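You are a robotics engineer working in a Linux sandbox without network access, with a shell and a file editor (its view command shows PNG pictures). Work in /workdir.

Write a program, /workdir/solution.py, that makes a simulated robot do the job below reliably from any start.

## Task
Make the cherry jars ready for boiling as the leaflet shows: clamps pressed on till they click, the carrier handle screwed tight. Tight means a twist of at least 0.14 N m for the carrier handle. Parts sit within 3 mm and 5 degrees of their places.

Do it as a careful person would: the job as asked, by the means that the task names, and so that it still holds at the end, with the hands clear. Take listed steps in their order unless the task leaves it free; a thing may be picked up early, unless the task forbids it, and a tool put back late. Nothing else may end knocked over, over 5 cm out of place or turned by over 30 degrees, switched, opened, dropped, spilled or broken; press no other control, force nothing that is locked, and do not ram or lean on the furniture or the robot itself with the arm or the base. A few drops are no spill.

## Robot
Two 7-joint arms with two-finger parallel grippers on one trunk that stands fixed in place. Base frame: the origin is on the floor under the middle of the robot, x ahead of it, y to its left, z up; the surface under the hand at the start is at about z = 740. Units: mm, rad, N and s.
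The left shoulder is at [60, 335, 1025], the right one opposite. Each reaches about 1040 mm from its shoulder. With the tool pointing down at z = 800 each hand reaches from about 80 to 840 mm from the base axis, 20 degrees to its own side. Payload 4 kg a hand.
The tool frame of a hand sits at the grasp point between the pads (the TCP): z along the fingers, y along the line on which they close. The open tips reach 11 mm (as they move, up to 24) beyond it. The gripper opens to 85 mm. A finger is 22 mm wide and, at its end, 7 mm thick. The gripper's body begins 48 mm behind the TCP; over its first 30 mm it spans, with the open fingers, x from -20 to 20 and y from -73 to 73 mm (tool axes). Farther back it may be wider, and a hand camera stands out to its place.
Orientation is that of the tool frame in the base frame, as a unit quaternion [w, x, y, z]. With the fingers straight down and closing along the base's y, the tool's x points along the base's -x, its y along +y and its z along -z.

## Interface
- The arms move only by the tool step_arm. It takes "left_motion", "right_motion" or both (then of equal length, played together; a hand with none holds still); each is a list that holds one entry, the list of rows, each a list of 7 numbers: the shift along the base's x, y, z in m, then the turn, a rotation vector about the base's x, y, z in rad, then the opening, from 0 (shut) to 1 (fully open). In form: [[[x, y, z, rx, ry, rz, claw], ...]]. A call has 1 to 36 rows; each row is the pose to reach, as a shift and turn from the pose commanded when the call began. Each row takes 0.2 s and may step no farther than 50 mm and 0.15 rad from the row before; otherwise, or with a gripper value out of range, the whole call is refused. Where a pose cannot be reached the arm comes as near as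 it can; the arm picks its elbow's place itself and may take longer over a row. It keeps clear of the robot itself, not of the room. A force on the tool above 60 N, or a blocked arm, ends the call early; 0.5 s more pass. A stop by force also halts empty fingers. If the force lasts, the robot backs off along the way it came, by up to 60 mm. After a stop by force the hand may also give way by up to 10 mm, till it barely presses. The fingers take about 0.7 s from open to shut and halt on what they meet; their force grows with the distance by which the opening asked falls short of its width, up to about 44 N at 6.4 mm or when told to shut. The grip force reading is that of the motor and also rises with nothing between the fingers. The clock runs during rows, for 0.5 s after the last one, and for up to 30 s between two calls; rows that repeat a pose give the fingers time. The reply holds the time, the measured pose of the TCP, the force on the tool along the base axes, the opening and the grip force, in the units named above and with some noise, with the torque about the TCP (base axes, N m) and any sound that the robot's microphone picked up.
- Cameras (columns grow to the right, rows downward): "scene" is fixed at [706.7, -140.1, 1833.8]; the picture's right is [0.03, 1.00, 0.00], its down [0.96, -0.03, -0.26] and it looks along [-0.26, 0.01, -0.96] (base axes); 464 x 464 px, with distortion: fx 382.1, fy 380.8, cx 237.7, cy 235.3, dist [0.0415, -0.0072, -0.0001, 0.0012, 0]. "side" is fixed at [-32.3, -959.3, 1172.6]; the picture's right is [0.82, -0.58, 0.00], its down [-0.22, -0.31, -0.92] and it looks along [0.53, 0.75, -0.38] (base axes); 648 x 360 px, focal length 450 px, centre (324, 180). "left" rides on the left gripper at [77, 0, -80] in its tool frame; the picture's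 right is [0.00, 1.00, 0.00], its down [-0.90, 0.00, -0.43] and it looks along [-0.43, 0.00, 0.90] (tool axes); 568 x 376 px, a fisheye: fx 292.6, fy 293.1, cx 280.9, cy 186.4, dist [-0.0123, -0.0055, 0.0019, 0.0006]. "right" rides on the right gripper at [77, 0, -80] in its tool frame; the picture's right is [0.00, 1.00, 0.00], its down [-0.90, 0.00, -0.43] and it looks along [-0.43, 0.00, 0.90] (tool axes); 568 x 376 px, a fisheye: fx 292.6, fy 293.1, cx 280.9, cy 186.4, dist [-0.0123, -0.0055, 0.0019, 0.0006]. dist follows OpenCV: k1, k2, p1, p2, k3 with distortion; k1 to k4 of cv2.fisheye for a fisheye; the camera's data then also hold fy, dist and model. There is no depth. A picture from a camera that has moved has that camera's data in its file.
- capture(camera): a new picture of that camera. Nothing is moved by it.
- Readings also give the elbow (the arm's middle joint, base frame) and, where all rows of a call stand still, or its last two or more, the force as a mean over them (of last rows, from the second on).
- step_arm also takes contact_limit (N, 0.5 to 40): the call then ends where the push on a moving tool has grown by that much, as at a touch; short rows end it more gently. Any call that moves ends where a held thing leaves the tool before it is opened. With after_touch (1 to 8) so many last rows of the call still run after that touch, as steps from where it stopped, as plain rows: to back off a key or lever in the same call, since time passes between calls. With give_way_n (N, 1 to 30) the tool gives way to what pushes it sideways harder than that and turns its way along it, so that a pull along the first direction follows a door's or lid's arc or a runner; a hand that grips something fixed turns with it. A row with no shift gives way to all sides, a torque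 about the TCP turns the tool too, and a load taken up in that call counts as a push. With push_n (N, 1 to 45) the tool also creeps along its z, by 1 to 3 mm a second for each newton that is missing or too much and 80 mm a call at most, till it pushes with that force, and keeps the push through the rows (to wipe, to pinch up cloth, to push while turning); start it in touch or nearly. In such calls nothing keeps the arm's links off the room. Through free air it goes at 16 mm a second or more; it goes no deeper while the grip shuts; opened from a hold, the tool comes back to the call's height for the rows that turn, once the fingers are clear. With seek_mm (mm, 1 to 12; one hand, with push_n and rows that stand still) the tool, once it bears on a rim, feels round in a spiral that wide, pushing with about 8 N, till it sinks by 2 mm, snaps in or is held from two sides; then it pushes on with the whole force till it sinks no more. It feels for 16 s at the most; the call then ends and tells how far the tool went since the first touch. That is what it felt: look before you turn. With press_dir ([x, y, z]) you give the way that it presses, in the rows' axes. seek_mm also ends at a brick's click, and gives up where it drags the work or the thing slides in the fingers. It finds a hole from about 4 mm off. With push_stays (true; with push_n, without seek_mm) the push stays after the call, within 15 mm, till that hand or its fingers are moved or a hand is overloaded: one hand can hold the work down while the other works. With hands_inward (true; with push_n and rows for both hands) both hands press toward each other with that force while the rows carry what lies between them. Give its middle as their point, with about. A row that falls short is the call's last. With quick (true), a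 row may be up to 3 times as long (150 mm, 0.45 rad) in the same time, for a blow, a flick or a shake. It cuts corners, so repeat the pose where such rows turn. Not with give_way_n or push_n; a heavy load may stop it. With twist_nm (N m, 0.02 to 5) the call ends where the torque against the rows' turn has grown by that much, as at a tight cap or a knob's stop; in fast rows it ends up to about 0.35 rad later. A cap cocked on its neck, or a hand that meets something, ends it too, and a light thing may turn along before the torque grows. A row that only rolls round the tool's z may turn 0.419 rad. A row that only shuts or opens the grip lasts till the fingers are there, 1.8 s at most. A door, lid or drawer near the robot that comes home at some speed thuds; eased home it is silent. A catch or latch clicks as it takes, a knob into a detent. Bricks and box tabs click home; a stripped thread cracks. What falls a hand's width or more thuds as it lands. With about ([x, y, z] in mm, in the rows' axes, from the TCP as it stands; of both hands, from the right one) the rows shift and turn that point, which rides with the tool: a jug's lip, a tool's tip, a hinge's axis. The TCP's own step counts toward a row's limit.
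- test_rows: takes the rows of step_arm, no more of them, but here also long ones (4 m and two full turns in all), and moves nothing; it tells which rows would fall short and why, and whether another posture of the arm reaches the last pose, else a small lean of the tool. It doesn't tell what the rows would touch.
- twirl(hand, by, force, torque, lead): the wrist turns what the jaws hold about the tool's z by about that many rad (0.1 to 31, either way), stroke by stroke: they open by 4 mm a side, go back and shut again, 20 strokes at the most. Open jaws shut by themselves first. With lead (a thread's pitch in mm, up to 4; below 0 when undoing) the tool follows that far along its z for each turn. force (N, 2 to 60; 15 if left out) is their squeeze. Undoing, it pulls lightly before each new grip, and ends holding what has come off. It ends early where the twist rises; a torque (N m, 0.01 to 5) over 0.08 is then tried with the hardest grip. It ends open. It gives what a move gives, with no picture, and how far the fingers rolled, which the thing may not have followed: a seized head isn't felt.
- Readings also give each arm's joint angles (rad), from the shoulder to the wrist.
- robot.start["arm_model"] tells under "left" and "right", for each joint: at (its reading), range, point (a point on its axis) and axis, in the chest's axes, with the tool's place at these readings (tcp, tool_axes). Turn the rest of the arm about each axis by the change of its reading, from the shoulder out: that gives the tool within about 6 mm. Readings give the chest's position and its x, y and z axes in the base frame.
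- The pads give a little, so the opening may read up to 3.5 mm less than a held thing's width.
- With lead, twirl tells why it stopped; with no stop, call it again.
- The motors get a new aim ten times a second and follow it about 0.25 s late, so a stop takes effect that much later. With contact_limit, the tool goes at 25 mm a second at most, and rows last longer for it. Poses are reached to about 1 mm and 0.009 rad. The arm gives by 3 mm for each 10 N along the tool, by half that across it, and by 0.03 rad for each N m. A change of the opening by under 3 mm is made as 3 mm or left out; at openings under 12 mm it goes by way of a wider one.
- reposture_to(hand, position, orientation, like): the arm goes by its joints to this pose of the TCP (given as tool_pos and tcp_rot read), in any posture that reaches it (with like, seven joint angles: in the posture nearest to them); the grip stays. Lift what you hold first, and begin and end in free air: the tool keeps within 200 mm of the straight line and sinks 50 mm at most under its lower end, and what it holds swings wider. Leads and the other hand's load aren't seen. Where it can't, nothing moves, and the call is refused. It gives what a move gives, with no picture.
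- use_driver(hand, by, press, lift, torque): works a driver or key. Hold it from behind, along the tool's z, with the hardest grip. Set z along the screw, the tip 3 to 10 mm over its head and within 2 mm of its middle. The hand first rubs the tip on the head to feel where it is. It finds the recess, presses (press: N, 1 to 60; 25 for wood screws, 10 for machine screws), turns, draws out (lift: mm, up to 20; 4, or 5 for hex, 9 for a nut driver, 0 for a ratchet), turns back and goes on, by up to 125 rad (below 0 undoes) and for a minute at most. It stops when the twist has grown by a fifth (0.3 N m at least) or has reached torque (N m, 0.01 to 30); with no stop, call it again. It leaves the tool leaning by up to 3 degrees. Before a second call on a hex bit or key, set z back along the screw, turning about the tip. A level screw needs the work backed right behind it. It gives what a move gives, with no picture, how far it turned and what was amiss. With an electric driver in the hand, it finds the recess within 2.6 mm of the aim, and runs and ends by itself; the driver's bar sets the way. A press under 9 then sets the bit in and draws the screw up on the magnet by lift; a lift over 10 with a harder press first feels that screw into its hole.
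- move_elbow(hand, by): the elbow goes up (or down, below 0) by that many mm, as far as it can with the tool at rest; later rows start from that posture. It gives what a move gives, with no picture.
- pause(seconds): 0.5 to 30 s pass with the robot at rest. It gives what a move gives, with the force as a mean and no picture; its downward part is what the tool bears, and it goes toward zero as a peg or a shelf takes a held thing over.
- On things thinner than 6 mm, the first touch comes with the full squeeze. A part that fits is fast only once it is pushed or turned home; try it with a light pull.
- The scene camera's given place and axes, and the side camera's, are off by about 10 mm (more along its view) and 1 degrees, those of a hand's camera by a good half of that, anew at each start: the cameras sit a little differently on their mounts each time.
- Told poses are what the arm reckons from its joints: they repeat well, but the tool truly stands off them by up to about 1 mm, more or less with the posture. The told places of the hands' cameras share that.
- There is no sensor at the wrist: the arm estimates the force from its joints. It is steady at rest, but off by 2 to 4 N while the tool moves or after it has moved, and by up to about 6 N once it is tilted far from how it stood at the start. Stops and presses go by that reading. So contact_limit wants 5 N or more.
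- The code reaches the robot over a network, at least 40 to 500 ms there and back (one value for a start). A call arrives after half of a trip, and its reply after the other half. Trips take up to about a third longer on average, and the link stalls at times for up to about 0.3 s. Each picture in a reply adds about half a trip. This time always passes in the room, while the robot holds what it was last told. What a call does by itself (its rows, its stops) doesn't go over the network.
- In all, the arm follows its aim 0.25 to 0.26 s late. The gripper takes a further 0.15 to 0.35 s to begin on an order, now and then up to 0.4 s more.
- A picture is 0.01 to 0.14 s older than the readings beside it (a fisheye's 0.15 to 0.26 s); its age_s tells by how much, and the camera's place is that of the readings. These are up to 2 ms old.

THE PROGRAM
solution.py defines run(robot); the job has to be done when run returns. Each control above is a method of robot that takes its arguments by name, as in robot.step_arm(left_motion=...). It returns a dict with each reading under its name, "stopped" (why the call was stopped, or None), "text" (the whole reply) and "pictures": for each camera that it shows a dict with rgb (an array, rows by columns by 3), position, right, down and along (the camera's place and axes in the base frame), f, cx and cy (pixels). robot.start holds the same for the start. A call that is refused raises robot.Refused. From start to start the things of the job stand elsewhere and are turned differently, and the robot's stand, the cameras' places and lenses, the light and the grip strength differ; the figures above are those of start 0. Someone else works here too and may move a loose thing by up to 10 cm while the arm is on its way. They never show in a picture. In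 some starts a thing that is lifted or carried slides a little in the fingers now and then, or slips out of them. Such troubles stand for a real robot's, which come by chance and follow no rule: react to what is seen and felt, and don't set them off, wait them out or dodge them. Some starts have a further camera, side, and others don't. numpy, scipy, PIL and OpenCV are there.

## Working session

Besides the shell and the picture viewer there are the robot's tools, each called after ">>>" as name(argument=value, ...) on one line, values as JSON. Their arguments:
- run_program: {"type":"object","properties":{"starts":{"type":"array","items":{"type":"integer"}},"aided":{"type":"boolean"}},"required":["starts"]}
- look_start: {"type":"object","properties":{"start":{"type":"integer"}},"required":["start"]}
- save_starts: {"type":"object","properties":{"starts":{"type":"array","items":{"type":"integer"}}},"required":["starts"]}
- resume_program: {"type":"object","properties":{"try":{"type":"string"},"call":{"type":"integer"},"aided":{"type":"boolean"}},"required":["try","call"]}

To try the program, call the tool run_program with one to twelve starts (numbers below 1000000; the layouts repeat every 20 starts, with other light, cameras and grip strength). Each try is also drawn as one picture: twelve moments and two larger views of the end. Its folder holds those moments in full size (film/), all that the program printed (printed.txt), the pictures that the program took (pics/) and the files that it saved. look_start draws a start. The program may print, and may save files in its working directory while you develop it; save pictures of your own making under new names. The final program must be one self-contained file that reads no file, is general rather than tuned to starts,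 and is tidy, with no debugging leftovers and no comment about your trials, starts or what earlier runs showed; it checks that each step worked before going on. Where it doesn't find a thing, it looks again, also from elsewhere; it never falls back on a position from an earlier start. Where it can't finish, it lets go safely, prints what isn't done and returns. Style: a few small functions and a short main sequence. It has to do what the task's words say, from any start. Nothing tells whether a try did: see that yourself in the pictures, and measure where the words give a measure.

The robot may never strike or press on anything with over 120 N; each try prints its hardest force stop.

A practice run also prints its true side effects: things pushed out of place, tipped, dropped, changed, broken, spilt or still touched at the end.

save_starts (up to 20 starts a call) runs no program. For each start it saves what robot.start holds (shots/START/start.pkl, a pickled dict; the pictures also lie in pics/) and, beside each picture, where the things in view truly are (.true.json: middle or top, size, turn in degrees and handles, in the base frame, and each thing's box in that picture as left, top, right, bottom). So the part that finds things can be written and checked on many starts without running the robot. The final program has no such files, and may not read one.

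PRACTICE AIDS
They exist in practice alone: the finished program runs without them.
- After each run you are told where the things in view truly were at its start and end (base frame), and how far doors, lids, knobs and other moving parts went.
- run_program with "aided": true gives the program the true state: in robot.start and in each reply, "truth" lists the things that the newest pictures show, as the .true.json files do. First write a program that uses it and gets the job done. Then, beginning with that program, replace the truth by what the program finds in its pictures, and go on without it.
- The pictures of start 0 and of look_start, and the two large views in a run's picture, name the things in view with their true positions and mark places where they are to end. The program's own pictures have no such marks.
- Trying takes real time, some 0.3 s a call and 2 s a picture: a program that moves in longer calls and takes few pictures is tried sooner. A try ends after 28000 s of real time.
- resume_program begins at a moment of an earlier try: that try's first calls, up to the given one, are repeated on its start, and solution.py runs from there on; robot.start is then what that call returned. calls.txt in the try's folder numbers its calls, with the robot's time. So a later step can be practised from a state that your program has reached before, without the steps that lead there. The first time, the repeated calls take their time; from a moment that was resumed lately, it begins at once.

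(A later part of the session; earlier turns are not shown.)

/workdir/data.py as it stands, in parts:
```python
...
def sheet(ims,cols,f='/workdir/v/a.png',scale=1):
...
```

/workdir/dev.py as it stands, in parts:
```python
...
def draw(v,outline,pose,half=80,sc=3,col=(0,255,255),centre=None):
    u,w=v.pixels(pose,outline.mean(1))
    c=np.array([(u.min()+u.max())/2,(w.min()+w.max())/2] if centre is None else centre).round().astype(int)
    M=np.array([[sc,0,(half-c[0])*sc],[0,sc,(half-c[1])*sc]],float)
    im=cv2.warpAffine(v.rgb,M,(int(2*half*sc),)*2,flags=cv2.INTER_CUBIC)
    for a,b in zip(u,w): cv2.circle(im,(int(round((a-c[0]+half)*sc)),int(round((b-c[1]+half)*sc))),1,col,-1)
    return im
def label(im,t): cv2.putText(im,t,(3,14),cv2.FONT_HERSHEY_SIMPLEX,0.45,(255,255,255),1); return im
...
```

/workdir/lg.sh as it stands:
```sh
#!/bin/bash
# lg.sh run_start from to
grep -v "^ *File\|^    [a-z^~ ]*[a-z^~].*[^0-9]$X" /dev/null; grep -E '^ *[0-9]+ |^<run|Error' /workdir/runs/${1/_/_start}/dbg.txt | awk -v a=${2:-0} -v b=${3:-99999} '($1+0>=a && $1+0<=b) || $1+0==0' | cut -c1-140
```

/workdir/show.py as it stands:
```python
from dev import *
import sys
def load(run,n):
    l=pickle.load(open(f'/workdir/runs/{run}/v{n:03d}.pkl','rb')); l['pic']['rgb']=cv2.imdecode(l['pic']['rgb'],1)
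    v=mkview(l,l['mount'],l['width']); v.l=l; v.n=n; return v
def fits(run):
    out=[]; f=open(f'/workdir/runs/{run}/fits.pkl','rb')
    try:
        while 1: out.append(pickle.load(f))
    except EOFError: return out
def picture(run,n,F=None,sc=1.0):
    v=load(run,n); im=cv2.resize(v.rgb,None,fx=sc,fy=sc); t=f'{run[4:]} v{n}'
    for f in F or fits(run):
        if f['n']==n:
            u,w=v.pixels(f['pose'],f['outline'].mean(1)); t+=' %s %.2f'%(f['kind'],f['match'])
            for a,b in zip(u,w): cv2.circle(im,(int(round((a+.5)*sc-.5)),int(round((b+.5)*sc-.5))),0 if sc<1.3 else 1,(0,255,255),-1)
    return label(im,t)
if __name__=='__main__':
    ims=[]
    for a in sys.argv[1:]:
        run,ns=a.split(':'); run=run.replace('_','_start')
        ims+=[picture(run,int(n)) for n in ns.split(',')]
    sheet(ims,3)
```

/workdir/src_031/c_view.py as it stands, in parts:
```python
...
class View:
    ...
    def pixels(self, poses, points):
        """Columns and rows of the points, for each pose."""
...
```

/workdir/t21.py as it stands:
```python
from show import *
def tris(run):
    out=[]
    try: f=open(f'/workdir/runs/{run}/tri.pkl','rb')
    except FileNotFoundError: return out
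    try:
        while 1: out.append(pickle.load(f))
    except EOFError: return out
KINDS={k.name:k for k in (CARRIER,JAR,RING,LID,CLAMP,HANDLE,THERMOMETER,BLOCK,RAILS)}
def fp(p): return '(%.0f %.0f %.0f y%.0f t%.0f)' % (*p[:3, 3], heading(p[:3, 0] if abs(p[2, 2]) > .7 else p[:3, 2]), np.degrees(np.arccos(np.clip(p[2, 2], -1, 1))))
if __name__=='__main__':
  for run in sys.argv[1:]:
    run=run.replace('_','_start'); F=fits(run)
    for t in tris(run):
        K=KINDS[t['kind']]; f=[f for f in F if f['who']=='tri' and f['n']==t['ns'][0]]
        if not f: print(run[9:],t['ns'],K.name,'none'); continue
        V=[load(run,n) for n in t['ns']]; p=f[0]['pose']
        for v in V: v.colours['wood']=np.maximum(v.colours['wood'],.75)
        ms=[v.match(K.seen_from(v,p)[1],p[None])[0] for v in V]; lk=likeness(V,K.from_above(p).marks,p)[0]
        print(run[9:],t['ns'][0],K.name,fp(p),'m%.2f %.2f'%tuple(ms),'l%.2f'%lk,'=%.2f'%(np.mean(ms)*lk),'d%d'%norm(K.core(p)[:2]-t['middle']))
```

View /workdir/v/a.png

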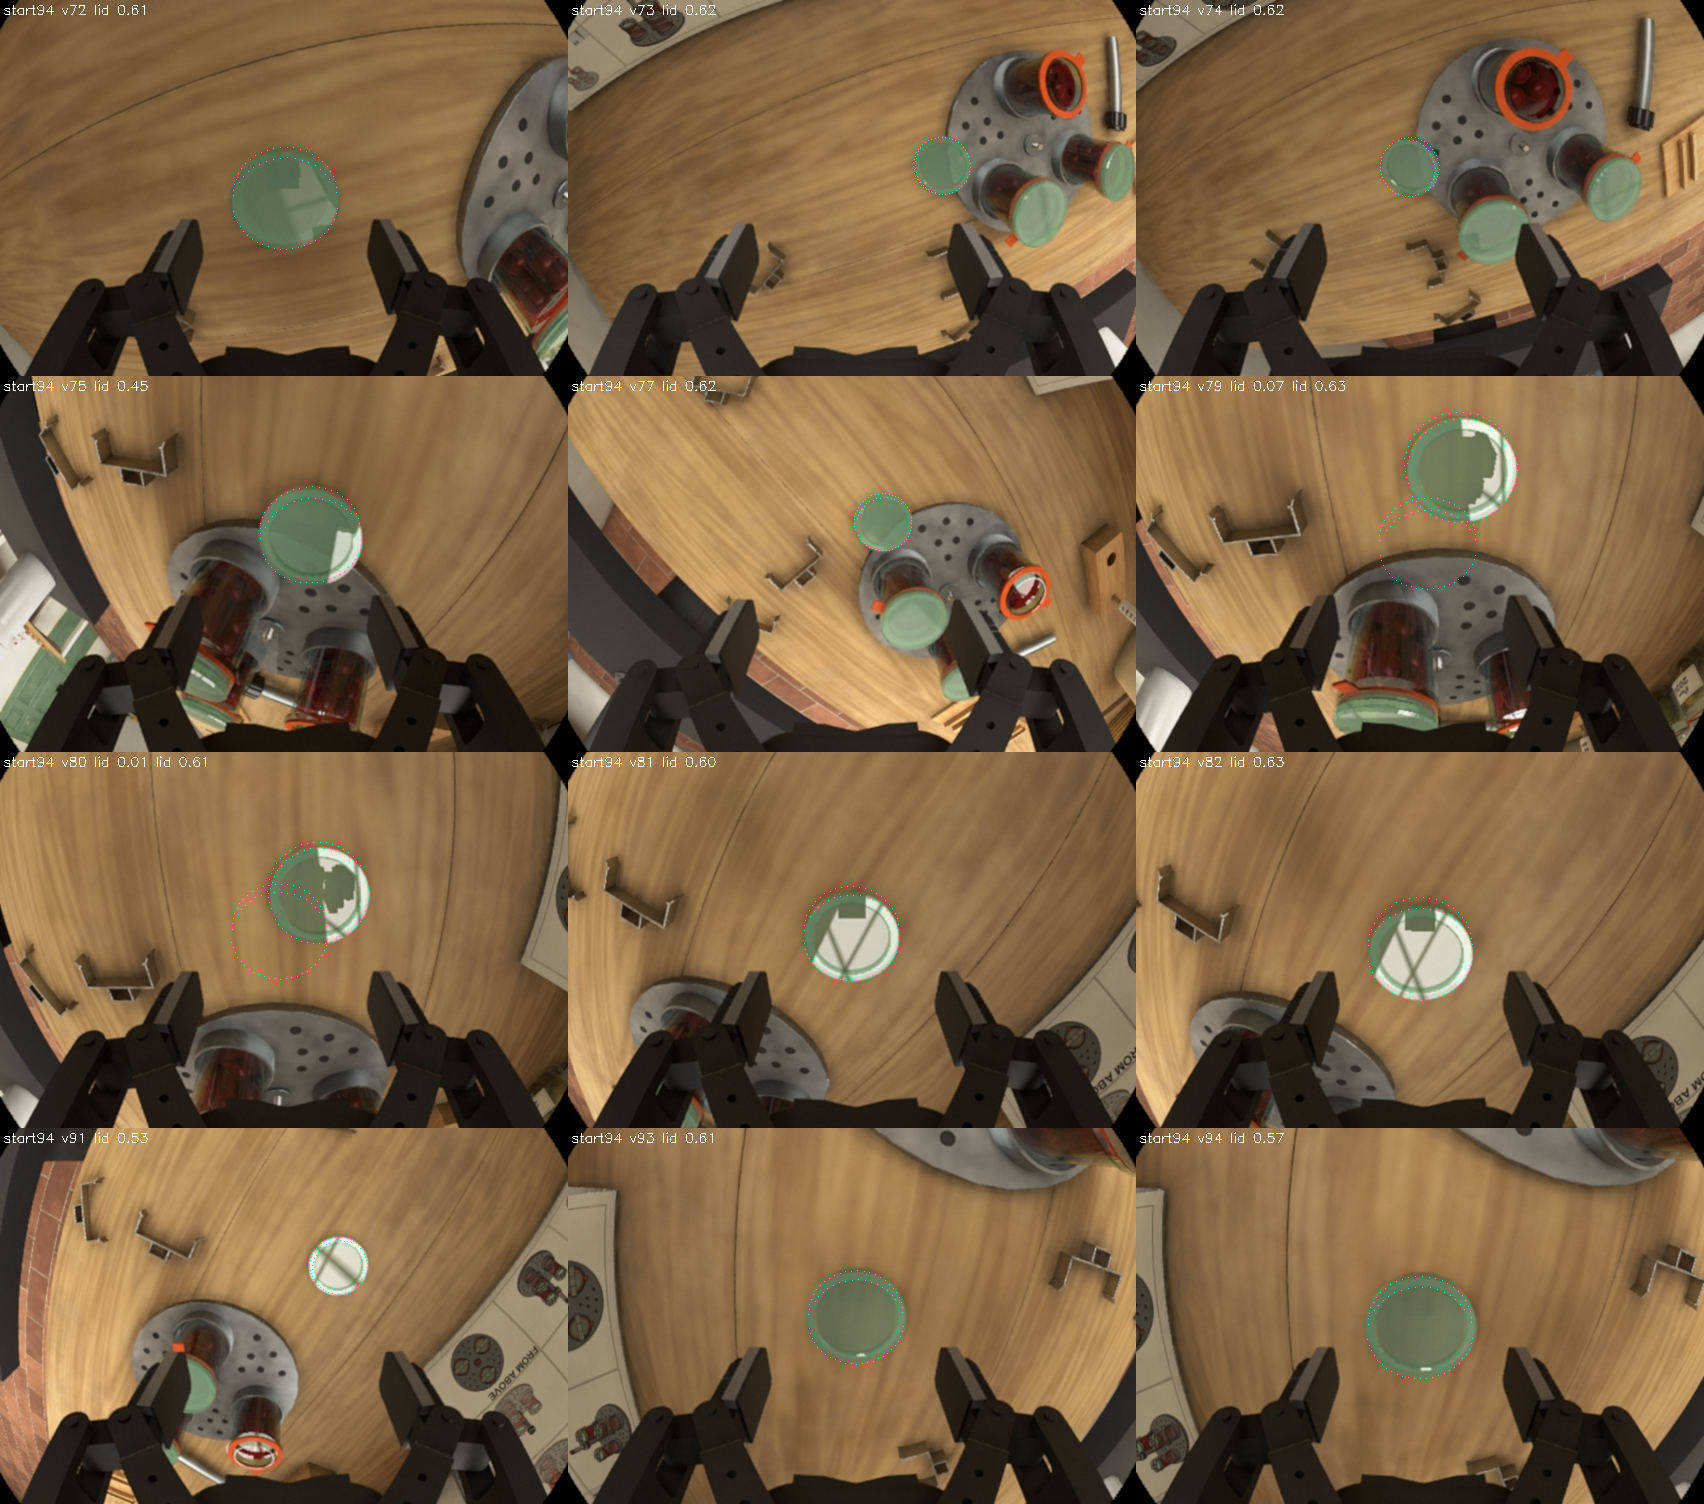

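```bash
cd /workdir; for s in 85 89 91; do echo "== $s"; grep -B9 -A7 -E "SETBACK (the ring|the lid|the clamp did|the handle)" runs/032_start$s/dbg.txt | cut -c1-150; done; echo == 86; grep -E "ring|SETB" runs/032_start86/dbg.txt | grep -v "^   0" | cut -c1-150 | tail -22
```

```text
== 85
 326   v44 look ring (335.6 -603.3 762.0 y161 t0) m0.64 d [-0.2  0.2  0. ] [0.  0.  0.3]
 332   -> True (298.8 -590.4 777.3 y-20 t12) w9.6
 332 set_down right seat(551.5 -221.1 826.0 y-60 t0)
 340   v45 carry ring (551.5 -220.2 888.3 y-61 t0) m0.61 d [ 0.3  0.  -1.8] [0.  0.5 0.3]
 342   v46 look carrier (489.7 -219.1 740.0 y30 t0) m0.36 d [1.5 1.1 0. ] [0. 0. 0.]
 346    ! right (572.0 -255.8 840.8 y120 t13) w9.9 [-0.  1.  2.] row 7 (right hand): touch
 346   -> None (572.0 -255.8 840.8 y120 t13) w9.9
 350   v47 look carrier (489.1 -219.2 740.0 y30 t0) m0.37 d [1.  0.9 0. ] [ 0.  0. -0.]
 350   v47 check ring (552.8 -222.2 830.6 y-60 t7) m0.76 d [1.6 0.5 4.6] [ 4.3  5.6 -0. ]
 350 SETBACK the ring does not sit in its place
 350 let_go
 354 find_again ring(552.8 -222.2 830.6 y-60 t7) 
 366   v48,49 tri ring (552.7 -221.3 832.0 y-59 t0) m0.68
 366 install ring(552.7 -221.3 832.0 y-59 t0) seat(551.5 -221.1 826.0 y-60 t0)
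 366 take right ring(552.7 -221.3 832.0 y-59 t0)  
 382   v50 look ring (552.2 -219.5 832.0 y-61 t0) m0.51 d [-0.5  1.8  0. ] [ 0.   0.  -2.2]
 384   v51 look ring (552.2 -219.3 832.0 y-62 t0) m0.46 d [-0.   0.2  0. ] [ 0.   0.  -0.4]
--
 918   -> True (593.2 -6.7 766.9 y89 t41) w33.3
 918 set_down left seat(591.3 -65.0 740.0 y75 t0)
 937   v105 carry handle (591.3 -61.8 893.1 y75 t0) m0.41 d [ 0.5  0.  -4.2] [-0.1  0.  -0.2]
 943    ! left (593.1 -59.5 864.5 y-105 t45) w32.7 [-2.  2. -2.] row 12 (left hand): touch
 943   -> None (593.1 -59.5 864.5 y-105 t45) w32.7
 946 take right handle(591.3 -65.0 740.0 y-75 t0)  
 946    unwind left [  4.  57. -30.  64. -23.  61.  96.]
 954    unwound [-18.   9. -21. 133.   5.  39.  83.]
 961   v106 look handle (584.8 -62.6 740.0 y-75 t0) m0.08 d [-6.5  2.4  0. ] [0. 0. 0.]
 961 SETBACK the handle is not where it was
 961 let_go
 966 find_again handle(591.3 -65.0 740.0 y-75 t0) 
 976   v107,108 tri handle (586.7 -81.1 748.8 y73 t86) m0.59
 976 install handle(586.7 -81.1 748.8 y73 t86) seat(488.5 -218.9 754.0 y30 t0)
 976 take left handle(586.7 -81.1 748.8 y73 t86)  
1000   v109 look handle (586.1 -81.5 748.8 y73 t86) m0.46 d [-0.2 -0.6  0. ] [-0.   0.  -0.3]
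1003   v110 look handle (586.4 -82.2 748.8 y73 t86) m0.40 d [ 0.1 -0.6  0. ] [0.  0.  0.1]
== 89
 498    ! right (563.7 -126.1 847.8 y76 t0) w57.6 [ 0. -1.  1.] row 5 (right hand): touch
 503    ! right (564.7 -125.3 847.8 y76 t0) w57.6 [-0. -1.  3.] row 5 (right hand): touch
 507    ! right (564.5 -123.4 847.9 y76 t0) w57.6 [-2. -0.  1.] row 4 (right hand): touch
 512    ! right (563.4 -123.1 847.1 y76 t0) w57.6 [-2.  0.  2.] row 5 (right hand): touch
 516    ! right (561.9 -124.2 847.8 y76 t0) w57.6 [-1.  1.  1.] row 5 (right hand): touch
 521    ! right (561.7 -126.0 848.2 y77 t1) w57.6 [-1.  0. -0.] row 5 (right hand): touch
 525    ! right (562.5 -127.8 848.5 y76 t0) w57.6 [-2. -1. -0.] row 4 (right hand): touch
 530    ! right (565.0 -126.6 848.2 y77 t0) w57.6 [-1.  1.  2.] row 5 (right hand): touch
 535    ! right (565.6 -125.4 848.0 y76 t0) w57.6 [-2.  1.  1.] row 6 (right hand): touch
 536 SETBACK the lid does not go into its place
 536 let_go
 536 set_down right seat(563.1 17.3 740.0 y98 t0)
 544   v63 carry lid (563.1 17.8 873.2 y98 t0) m0.53 d [-0.8  0.1 -5. ] [0.  0.1 0.1]
 550    ! right (563.0 16.6 759.9 y-82 t0) w57.6 [-1. -1.  2.] row 15 (right hand): touch
 550   -> None (563.0 16.6 759.9 y-82 t0) w57.6
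 554 find_again lid(563.0 16.6 740.0 y98 t0) 
 573   v64,65 tri lid (562.2 18.5 740.0 y12 t0) m0.65
== 91
 763   v103 look clamp (501.0 110.5 740.0 y-0 t0) m0.64 d [0.1 0.1 0. ] [0.  0.  0.2]
 767   -> True (500.7 110.0 789.2 y90 t0) w22.0
 767 set_down right seat(357.8 -205.7 818.0 y179 t0)
 776   v104 carry clamp (357.4 -208.7 885.4 y179 t0) m0.37 d [2.4 0.5 4.7] [-0.2 -0.1 -0.2]
 777   v105 look carrier (413.4 -238.8 740.0 y179 t0) m0.71 d [0.2 0.1 0. ] [0.  0.  0.1]
 781    ! right (358.6 -202.9 873.5 y-91 t1) w22.0 [ 2. -0.  0.] row 12 (right hand): touch
 781   -> None (358.6 -202.9 873.5 y-91 t1) w22.0
 781 press_home right
 784    ! right (359.4 -202.3 864.8 y-91 t1) w22.0 [2. 1. 2.] row 11 (right hand): touch
 788 SETBACK the clamp did not click
 788 let_go
 791 find_again clamp(357.9 -205.7 818.0 y179 t0) 
 808   v106,107 tri clamp (357.8 -200.8 818.0 y-1 t0) m0.51
 808 install clamp(357.8 -200.8 818.0 y-1 t0) seat(357.9 -205.7 818.0 y179 t0)
 808 take right clamp(357.8 -200.8 818.0 y-1 t0)  
 808    unwind left [ 72.  41.   3.  55.   5.  78. -50.]
 826    unwound [-19.   9. -22. 133.   6.  38.  83.]
== 86
 214   v33 carry ring (507.8 -163.3 870.3 y120 t1) m0.63 d [-0.4  0.3 -1.4] [-0.   0.5  0.2]
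 223   v35 check ring (508.4 -162.4 827.0 y121 t1) m0.87 d [ 0.3 -0.1  1. ] [-0.1 -0.9  0.3]
 223 install ring(472.1 -513.9 762.0 y-179 t0) seat(509.2 -273.9 826.0 y-60 t0)
 223 take right ring(472.1 -513.9 762.0 y-179 t0)  
 229   v36 look ring (471.4 -516.7 762.0 y-178 t0) m0.75 d [-0.6 -2.8  0. ] [0.  0.  0.4]
 229 draw_out ring(471.4 -516.7 762.0 y-178 t0) 
 237 take right ring(457.4 -517.2 762.0 y-178 t0)  
 240   v37 look ring (457.5 -516.4 762.0 y-178 t0) m0.75 d [0.  0.8 0. ] [0.  0.  0.1]
 242   v38 look ring (457.2 -516.6 762.0 y-178 t0) m0.76 d [-0.2 -0.3  0. ] [0.  0.  0.2]
 254   v39 carry ring (509.8 -274.1 887.8 y-60 t0) m0.59 d [ 0.1  0.1 -1.7] [-0.  -0.4  0. ]
 264   v41 check ring (509.2 -273.6 827.5 y-59 t2) m0.80 d [-0.1  0.3  1.5] [-1.4 -0.5  0.2]
 264 install ring(474.1 -604.1 762.0 y179 t0) seat(604.2 -217.6 826.0 y-60 t0)
 264 take right ring(474.1 -604.1 762.0 y179 t0)  
 271   v42 look ring (473.3 -607.1 762.0 y-178 t0) m0.72 d [-0.8 -3.1  0. ] [0.  0.  2.7]
 271 draw_out ring(473.3 -607.1 762.0 y-178 t0) 
 279 take right ring(459.3 -607.5 762.0 y-178 t0)  
 284   v43 look ring (458.8 -606.4 762.0 y-179 t0) m0.76 d [-0.4  1.1  0. ] [ 0.   0.  -0.3]
 286   v44 look ring (458.7 -606.1 762.0 y-179 t0) m0.74 d [-0.2  0.3  0. ] [ 0.   0.  -0.1]
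 298   v45 carry ring (604.6 -217.6 888.4 y-60 t1) m0.64 d [-0.3  0.2 -1.8] [-0.1  0.4  0.1]
 307   v47 check ring (604.8 -218.5 827.0 y-60 t1) m0.84 d [0.2 0.6 1. ] [-0.4 -1.2  0. ]
 390 SETBACK the right hand was stopped in row 2 (right hand): the held thing left the tool; the commanded pose is now the measured one
 919 SETBACK the right hand was stopped in row 4 (right hand): the held thing left the tool; the commanded pose is now the measured one
```

```bash
cd /workdir; ./lg.sh 032_89 465 500 | cut -c1-150; ./lg.sh 032_89 573 600 | cut -c1-150;  ./lg.sh 032_86 345 470 | cut -c1-150; ./lg.sh 032_91 826 870 | cut -c1-150; python show.py 032_89:59,60,61,62,63 032_91:103,104,105,106
```

```text
   0 survey   
 465   -> True (563.4 17.1 761.9 y-82 t0) w58.0
 465 set_down right seat(563.2 -125.5 828.0 y-103 t0)
 473   v61 carry lid (563.6 -124.9 873.8 y-103 t0) m0.48 d [ 0.   0.1 -5.7] [ 0.1 -0.2 -0.2]
 475   v62 look carrier (564.6 -188.8 740.0 y1 t0) m0.53 d [0.  0.3 0. ] [ 0.   0.  -0.2]
 480    ! right (563.2 -125.2 847.0 y76 t0) w57.6 [-1.  1.  2.] row 6 (right hand): touch
 484    ! right (564.2 -124.6 847.7 y76 t0) w57.6 [-1. -1.  1.] row 6 (right hand): touch
 489    ! right (563.0 -124.1 847.8 y76 t0) w57.6 [-1. -1.  2.] row 4 (right hand): touch
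 493    ! right (562.4 -126.1 848.4 y77 t0) w57.6 [-2. -1. -0.] row 5 (right hand): touch
 498    ! right (563.7 -126.1 847.8 y76 t0) w57.6 [ 0. -1.  1.] row 5 (right hand): touch
   0 survey   
 573   v64,65 tri lid (562.2 18.5 740.0 y12 t0) m0.65
 573 install lid(562.2 18.5 740.0 y12 t0) seat(563.4 -125.2 828.0 y1 t0)
 573 take right lid(562.2 18.5 740.0 y102 t0)  
 573    unwind left [ 38.  45.   3.  59.  -2.  75. -15.]
 584    unwound [-21.  10. -23. 133.   6.  39.  83.]
 594   v66 look lid (563.0 16.8 740.0 y102 t0) m0.66 d [ 0.9 -1.7  0. ] [ 0.  0. -0.]
 596   v67 look lid (562.8 16.4 740.0 y102 t0) m0.66 d [-0.2 -0.4  0. ] [ 0.  0. -0.]
   0 survey   
 348   -> True (411.5 61.4 761.4 y-48 t0) w57.6
 348 set_down right seat(509.0 -273.8 828.0 y-150 t0)
 353   v55 carry lid (509.4 -273.1 874.6 y-150 t0) m0.49 d [ 0.8 -0.2 -0.6] [-0.1 -0.1  0.1]
 355   v56 look carrier (540.0 -218.9 740.0 y30 t0) m0.69 d [-0.1 -0.3  0. ] [0. 0. 0.]
 359    ! right (508.2 -274.4 849.8 y30 t0) w57.6 [ 1. -0.  1.] row 6 (right hand): touch
 359   -> None (508.2 -274.4 849.8 y30 t0) w57.6
 362   v57 look carrier (539.8 -218.9 740.0 y30 t0) m0.73 d [-0.2  0.   0. ] [ 0.  0. -0.]
 362   v57 check lid (508.1 -274.6 828.0 y30 t0) m0.62 d [-0.8 -0.1  0. ] [ 0.  0. -0.]
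 362 install lid(470.2 194.8 740.0 y12 t0) seat(604.0 -217.9 828.0 y30 t0)
 362 take right lid(470.2 194.8 740.0 y117 t0)  
 370   v58 look lid (471.2 196.0 740.0 y117 t0) m0.71 d [1.  1.2 0. ] [ 0.  0. -0.]
 372   v59 look lid (471.4 195.8 740.0 y117 t0) m0.68 d [ 0.2 -0.2  0. ] [ 0.  0. -0.]
 377   -> True (473.4 192.2 762.8 y117 t12) w58.1
 377 set_down right seat(604.0 -217.9 828.0 y-30 t0)
 385   v60 carry lid (604.5 -218.1 871.0 y-30 t0) m0.46 d [ 0.7 -0.3  2.8] [-0.  -0.   0.2]
 387   v61 look carrier (539.5 -218.9 740.0 y30 t0) m0.41 d [-0.3  0.   0. ] [0.  0.  0.1]
 390    ! right (600.1 -217.8 874.2 y-30 t12) w6.5 [-3. -2. 16.] row 2 (right hand): the held thing left the tool
 390 SETBACK the right hand was stopped in row 2 (right hand): the held thing left the tool; the commanded pose is now the measured one
 390 let_go
 394    short right (600.0 -217.8 924.5 y-30 t12) (598.9 -216.8 914.5 y-30 t12) ang1 [ 27.  34.  17.  87.  -1.  52. -42.] [544. -11.  53. 12
 394 find_again lid(603.7 -219.8 740.0 y117 t0) 
 397    short right (620.8 -172.8 930.0 y-20 t0) (619.1 -172.5 919.9 y-20 t1) ang1 [ 20.  43.  10.  66.  -7.  72. -31.] [622.   0.  72. 144.
 401    short right (586.6 -266.8 930.0 y-20 t0) (585.0 -266.0 919.3 y-20 t1) ang1 [ 12.  36.  10.  80.  -6.  65. -22.] [573.   0.  66. 153.
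 401   v62,63 tri lid (600.0 -215.5 832.0 y0 t0) m0.59
 401 install lid(600.0 -215.5 832.0 y0 t0) seat(603.6 -217.7 828.0 y30 t0)
 401 take right lid(600.0 -215.5 832.0 y-30 t0)  
 407    short right (600.0 -215.5 903.4 y-30 t0) (598.6 -214.9 893.1 y-30 t1) ang1 [ 18.  41.  12.  77.  -8.  64. -35.] [584.   0.  65. 138.
 407   v64 look lid (599.9 -215.7 832.0 y-30 t0) m0.60 d [-0.1 -0.2  0. ] [0. 0. 0.]
 409    short right (599.9 -215.7 885.4 y-30 t0) (597.9 -214.6 875.4 y-30 t1) ang1 [ 18.  42.  11.  78.  -9.  62. -35.] [579.   0.  62. 138.
 409   v65 look lid (600.1 -215.6 832.0 y-30 t0) m0.51 d [0.2 0.1 0. ] [0. 0. 0.]
 415   -> True (599.4 -214.8 845.6 y-30 t1) w58.1
 415 set_down right seat(603.6 -217.7 828.0 y-30 t0)
 418    short right (603.6 -217.7 895.4 y-30 t0) (602.1 -216.8 885.2 y-29 t1) ang1 [ 18.  41.  11.  76.  -8.  63. -34.] [585.   0.  64. 138.
 418   v66 carry lid (602.4 -216.5 867.1 y-29 t1) m0.32 d [ 0.3 -0.5 -3.2] [-0.  -0.  -0.1]
 420    short right (603.1 -218.0 872.1 y-30 t0) (601.5 -216.9 861.8 y-29 t1) ang1 [ 18.  43.  11.  78.  -9.  60. -34.] [577.  -0.  60. 138.
 420   v67 look carrier (539.6 -219.3 740.0 y31 t0) m0.33 d [ 0.1 -0.4  0. ] [0.  0.  0.3]
 422    short right (603.1 -218.0 856.1 y-30 t0) (602.7 -217.2 847.7 y-29 t1) ang1 [ 18.  44.  11.  79.  -9.  58. -34.] [573.  -0.  58. 138.
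 423    ! right (602.4 -217.2 847.8 y-29 t1) w57.6 [-0. -1.  2.] row 3 (right hand): touch
 423   -> None (602.4 -217.2 847.8 y-29 t1) w57.6
 426   v68 look carrier (539.9 -219.0 740.0 y30 t0) m0.66 d [ 0.4 -0.1  0. ] [ 0.   0.  -0.1]
 426   v68 check lid (603.7 -217.9 828.0 y30 t0) m0.56 d [-0.3  0.2  0. ] [ 0.  0. -0.]
 426 install clamp(353.1 -174.8 747.0 y-61 t90) seat(508.0 -162.9 818.0 y30 t0)
 426 take right clamp(353.1 -174.8 747.0 y-61 t90)  
 434   v69 look clamp (353.3 -174.7 747.0 y-60 t90) m0.61 d [0.4 0.2 0. ] [-0.   0.   0.5]
 436   v70 look clamp (353.4 -174.5 747.0 y-60 t90) m0.65 d [-0.1  0.1  0. ] [ 0.   0.  -0.3]
 441   -> True (377.1 -216.3 766.0 y-61 t45) w22.1
 441 set_down right seat(604.6 -65.0 740.0 y30 t0)
 448   v71 carry clamp (604.2 -64.5 874.7 y30 t1) m0.35 d [ 0.7  0.  -1.8] [-0.1 -0.5 -0.2]
 453    ! right (595.4 -48.7 788.1 y-61 t46) w22.1 [-1. -3.  3.] row 12 (right hand): touch
 453   -> None (595.4 -48.7 788.1 y-61 t46) w22.1
 456 take right clamp(604.6 -65.0 740.0 y30 t0)  
   0 survey   
 826    unwound [-19.   9. -22. 133.   6.  38.  83.]
 830   v108 look clamp (357.6 -201.8 818.0 y-1 t0) m0.51 d [-0.2 -1.   0. ] [0.  0.  0.2]
 832   v109 look clamp (357.3 -201.6 818.0 y-1 t0) m0.51 d [-0.2  0.2  0. ] [ 0.   0.  -0.1]
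 836   -> True (357.6 -201.8 867.4 y89 t1) w22.0
 836 set_down right seat(357.9 -205.7 818.0 y179 t0)
 844   v110 carry clamp (357.8 -203.2 888.9 y179 t0) m0.35 d [-2.5 -0.   1.3] [ 0.1 -0.1  0.2]
 845   v111 look carrier (413.0 -239.0 740.0 y179 t0) m0.73 d [-0.3 -0.1  0. ] [ 0.   0.  -0.1]
 849    ! right (358.0 -207.9 868.7 y-91 t0) w22.0 [2. 1. 1.] row 13 (right hand): touch
 849   -> None (358.0 -207.9 868.7 y-91 t0) w22.0
 849 press_home right
 852    ! right (358.0 -208.3 865.2 y-91 t0) w22.0 [2. 1. 2.] row 8 (right hand): touch heard: snap
 855   v112 look carrier (412.4 -239.1 740.0 y179 t0) m0.70 d [-0.6 -0.2  0. ] [0.  0.  0.1]
 855   v112 check clamp (358.7 -207.6 818.0 y179 t0) m0.57 d [-1.8  1.5  0. ] [ 0.   0.  -0.2]
 855 install handle(685.4 -203.9 748.8 y-121 t86) seat(412.4 -239.1 754.0 y179 t0)
 855 take right handle(685.4 -203.9 748.8 y-121 t86)  
 861   v113 look handle (686.2 -206.4 748.8 y-122 t86) m0.51 d [ 0.1 -2.   0. ] [-0.   0.  -0.7]
 861   v113 look handle (691.5 -199.1 748.8 y-122 t86) m0.22 d [-0.2 -0.4 -0. ] [ 0.  0. -0.]
 863   v114 look handle (686.1 -205.9 748.8 y-122 t86) m0.46 d [-0.3  0.6 -0. ] [-0.  -0.  -0.1]
 868   -> True (620.7 -310.7 766.5 y-122 t41) w33.1
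 868 set_down right seat(665.6 -205.0 740.0 y120 t0)
```

View /workdir/v/a.png

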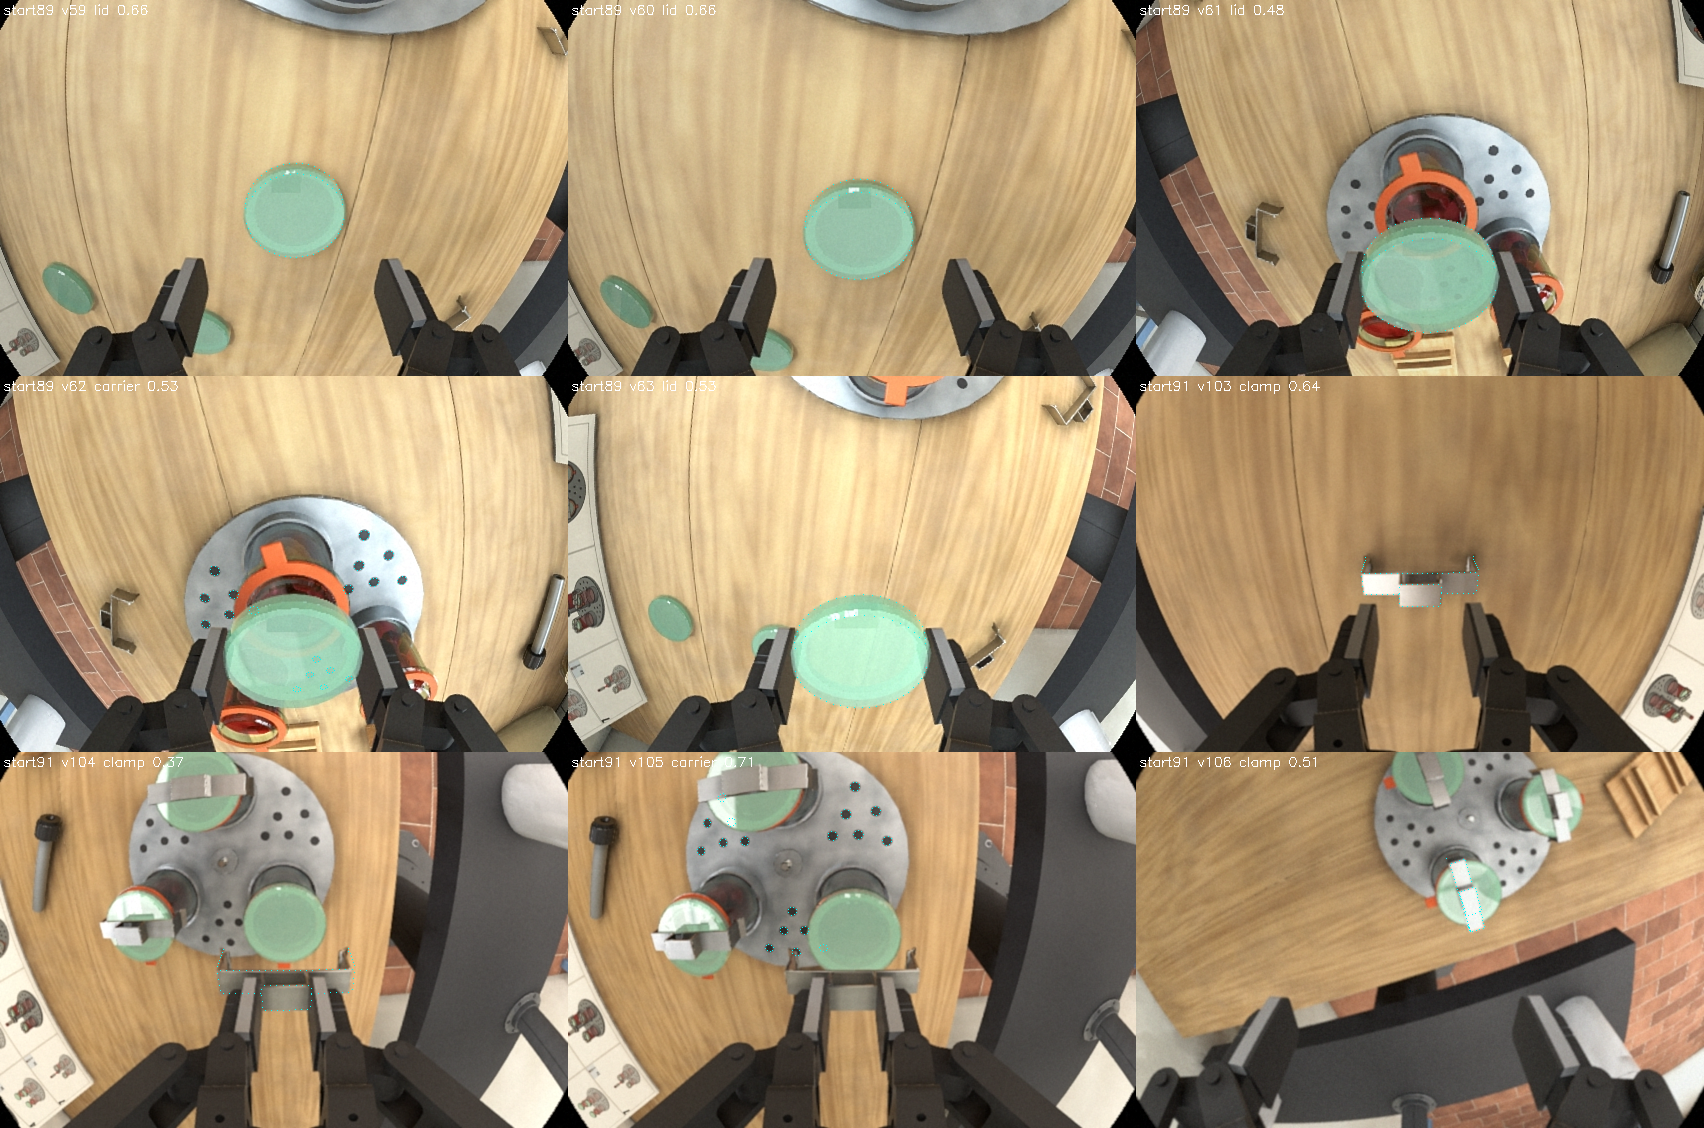

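```bash
cd /workdir; grep -E "^ (38[5-9]|39[0-9]) " runs/032_start86/joints.txt | cut -c1-120; grep -n -E " (38[5-9]|39[0-5])\.[0-9]* s" runs/032_start86/calls.txt | cut -c1-260; head -3 runs/032_start86/calls.txt | cut -c1-200; echo; grep -H " short " runs/02[3-9]_start*/dbg.txt runs/03*_start*/dbg.txt | python -c "
import sys,re,numpy as np
for l in sys.stdin:
    p=re.findall(r'\(([-\d. ]+) y',l); d=np.array(p[1].split(),float)-np.array(p[0].split(),float)
    if np.linalg.norm(d)>2.5: print(l[5:].split('short')[0],d.round(1))
"
```

```text
 385 right (599.9 -215.8 896.3 y-30 t12) [ 27.  35.  17.  88.  -2.  49. -43.] w55.9 [-1. -3.  0.]
 387 right (599.0 -215.3 879.7 y-30 t12) [ 27.  37.  17.  90.  -2.  46. -43.] w56.4 [-0. -0.  1.]
 390 right (600.1 -217.8 874.2 y-30 t12) [ 27.  37.  17.  90.  -2.  45. -43.] w6.5 [-3. -2. 16.]
 392 right (599.8 -217.9 875.2 y-29 t12) [ 27.  37.  17.  90.  -2.  45. -42.] w24.0 [ 0. -2.  1.]
 394 right (598.9 -216.8 914.5 y-30 t12) [ 27.  34.  17.  87.  -1.  52. -42.] w24.0 [ 0. -2.  1.]
 396 right (619.1 -172.3 919.5 y-19 t1) [ 20.  43.  10.  66.  -7.  72. -31.] w85.2 [ 0. -1.  0.]
 397 right (619.1 -172.5 919.9 y-20 t1) [ 20.  43.  10.  66.  -7.  72. -31.] w85.2 [-0. -1.  1.]
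219:219 385.3 s step_arm
220:220 385.7 s capture
221:221 387.2 s step_arm
222:222 387.6 s capture
223:223 389.7 s step_arm
224:224 392.0 s step_arm
225:225 393.6 s step_arm
1 3.7 s step_arm
2 4.9 s step_arm
3 6.5 s move_elbow

027_start17/dbg.txt:1597     [1.4 0.2 9.4]
027_start4/dbg.txt:1009     [-0.2 -0.2  3.7]
030_start0/dbg.txt:1537     [ 0.3 -0.1  5.1]
032_start86/dbg.txt: 394     [ -1.1   1.  -10. ]
032_start86/dbg.txt: 397     [ -1.7   0.3 -10.1]
032_start86/dbg.txt: 401     [ -1.6   0.8 -10.7]
032_start86/dbg.txt: 407     [ -1.4   0.6 -10.3]
032_start86/dbg.txt: 409     [ -2.    1.1 -10. ]
032_start86/dbg.txt: 418     [ -1.5   0.9 -10.2]
032_start86/dbg.txt: 420     [ -1.6   1.1 -10.3]
032_start86/dbg.txt: 422     [-0.4  0.8 -8.4]
```

```bash
cd /workdir; cat show.py; cat > t46.py <<'E'
from t21 import *
ims=[]
for a in sys.argv[1:]:
    run,ns=a.split(':'); run=run.replace('_','_start'); F=fits(run)
    for n in map(int,ns.split(',')):
        f=[f for f in F if f['n']==n and f['kind']=='lid'][-1]; v=load(run,n)
        im=draw(v,f['outline'][:1],f['pose'],75,2.8,centre=[x[0] for x in v.pixels(f['pose'],[(0,0,6)])])
        ims.append(label(im,a.split(':')[0]+' %d'%n))
sheet(ims,4)
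E
python t46.py 030_5:76,80,81,82,87,88,89 032_94:72,93,94,95,100,101 032_89:60,61 031_62:53
```

```text
from dev import *
import sys
def load(run,n):
    l=pickle.load(open(f'/workdir/runs/{run}/v{n:03d}.pkl','rb')); l['pic']['rgb']=cv2.imdecode(l['pic']['rgb'],1)
    v=mkview(l,l['mount'],l['width']); v.l=l; v.n=n; return v
def fits(run):
    out=[]; f=open(f'/workdir/runs/{run}/fits.pkl','rb')
    try:
        while 1: out.append(pickle.load(f))
    except EOFError: return out
def picture(run,n,F=None,sc=1.0):
    v=load(run,n); im=cv2.resize(v.rgb,None,fx=sc,fy=sc); t=f'{run[4:]} v{n}'
    for f in F or fits(run):
        if f['n']==n:
            u,w=v.pixels(f['pose'],f['outline'].mean(1)); t+=' %s %.2f'%(f['kind'],f['match'])
            for a,b in zip(u,w): cv2.circle(im,(int(round((a+.5)*sc-.5)),int(round((b+.5)*sc-.5))),0 if sc<1.3 else 1,(0,255,255),-1)
    return label(im,t)
if __name__=='__main__':
    ims=[]
    for a in sys.argv[1:]:
        run,ns=a.split(':'); run=run.replace('_','_start')
        ims+=[picture(run,int(n)) for n in ns.split(',')]
    sheet(ims,3)Traceback (most recent call last):
  File "/workdir/t46.py", line 6, in <module>
    f=[f for f in F if f['n']==n and f['kind']=='lid'][-1]; v=load(run,n)
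      ~~~~~~~~~~~~~~~~~~~~~~~~~~~~~~~~~~~~~~~~~~~~~~~~^^^^
IndexError: list index out of range
```

View /workdir/v/a.png

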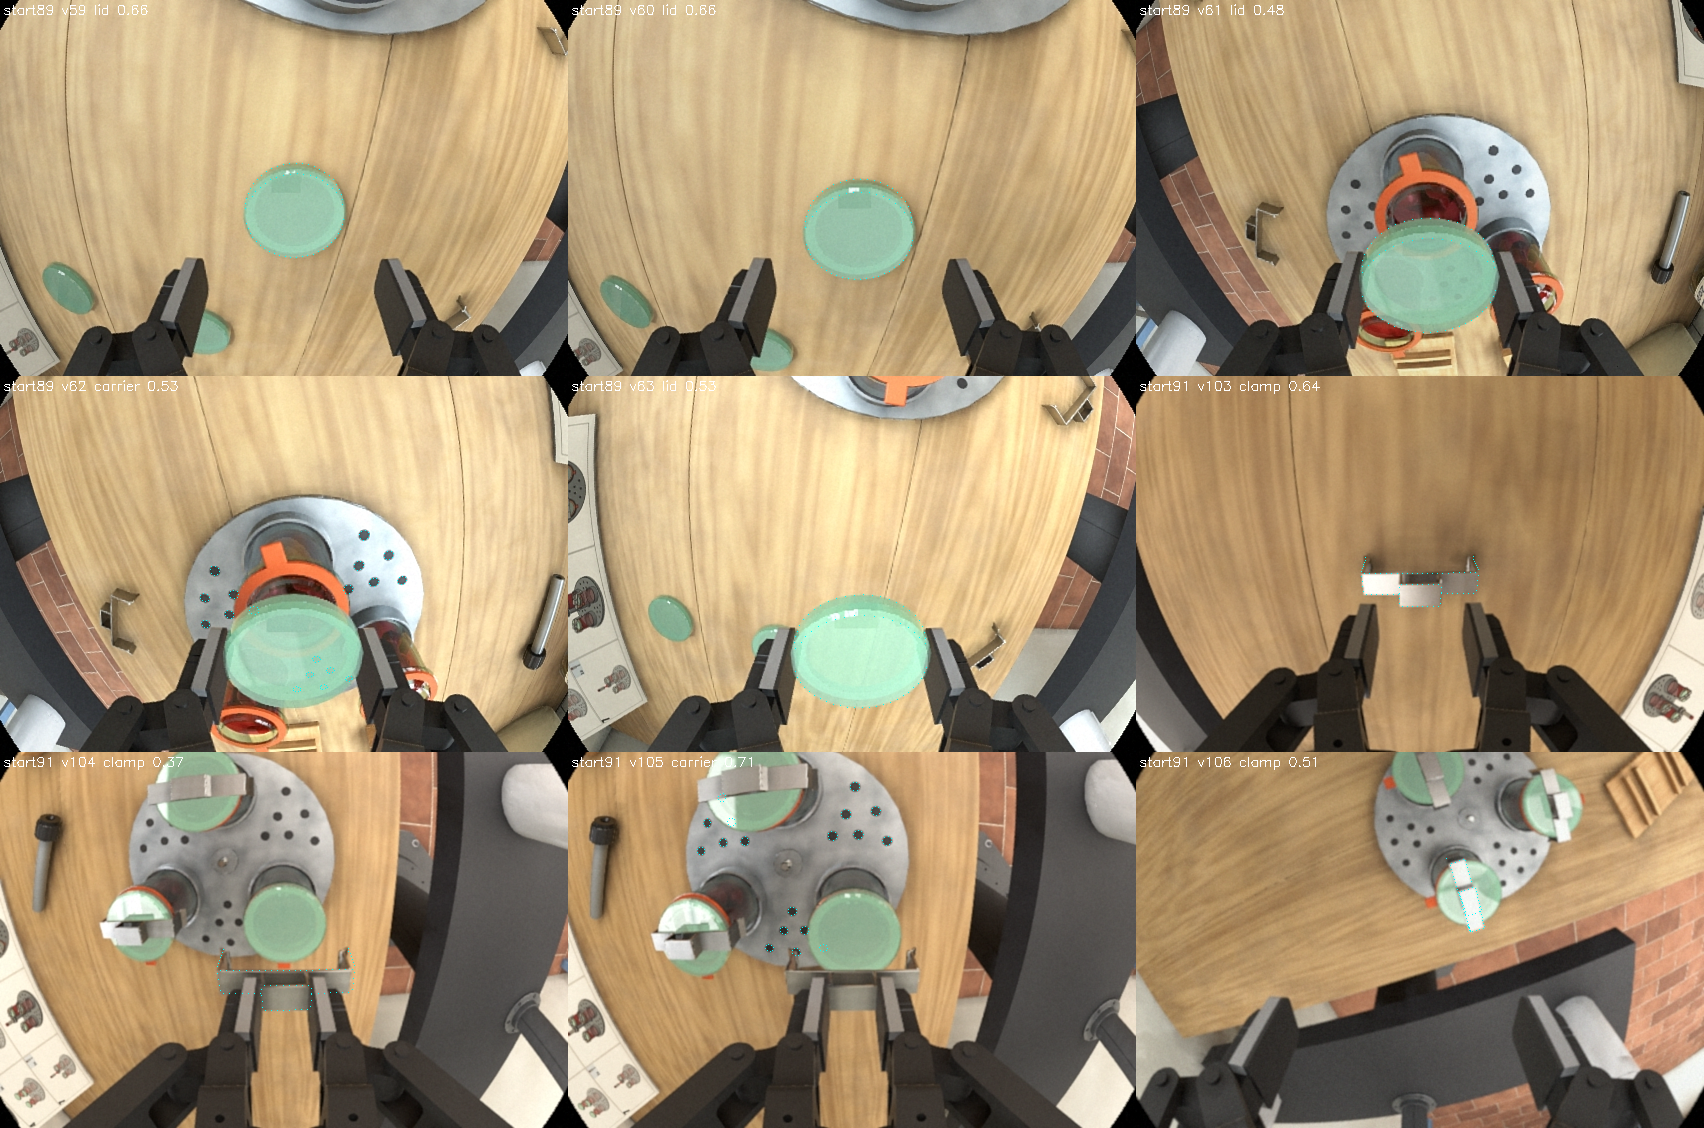

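```bash
cd /workdir; sed -i "s/        f=\[f for f in F if f\['n'\]==n and f\['kind'\]=='lid'\]\[-1\]; v=load(run,n)/        f=[f for f in F if f['n']==n and f['kind']=='lid']\n        if not f: continue\n        f=f[-1]; v=load(run,n)/" t46.py; python t46.py 030_5:76,80,81,82,87,88,89 032_94:72,93,94,95,100,101 032_89:60,61 031_62:53,54
```

```text
(no output)
```

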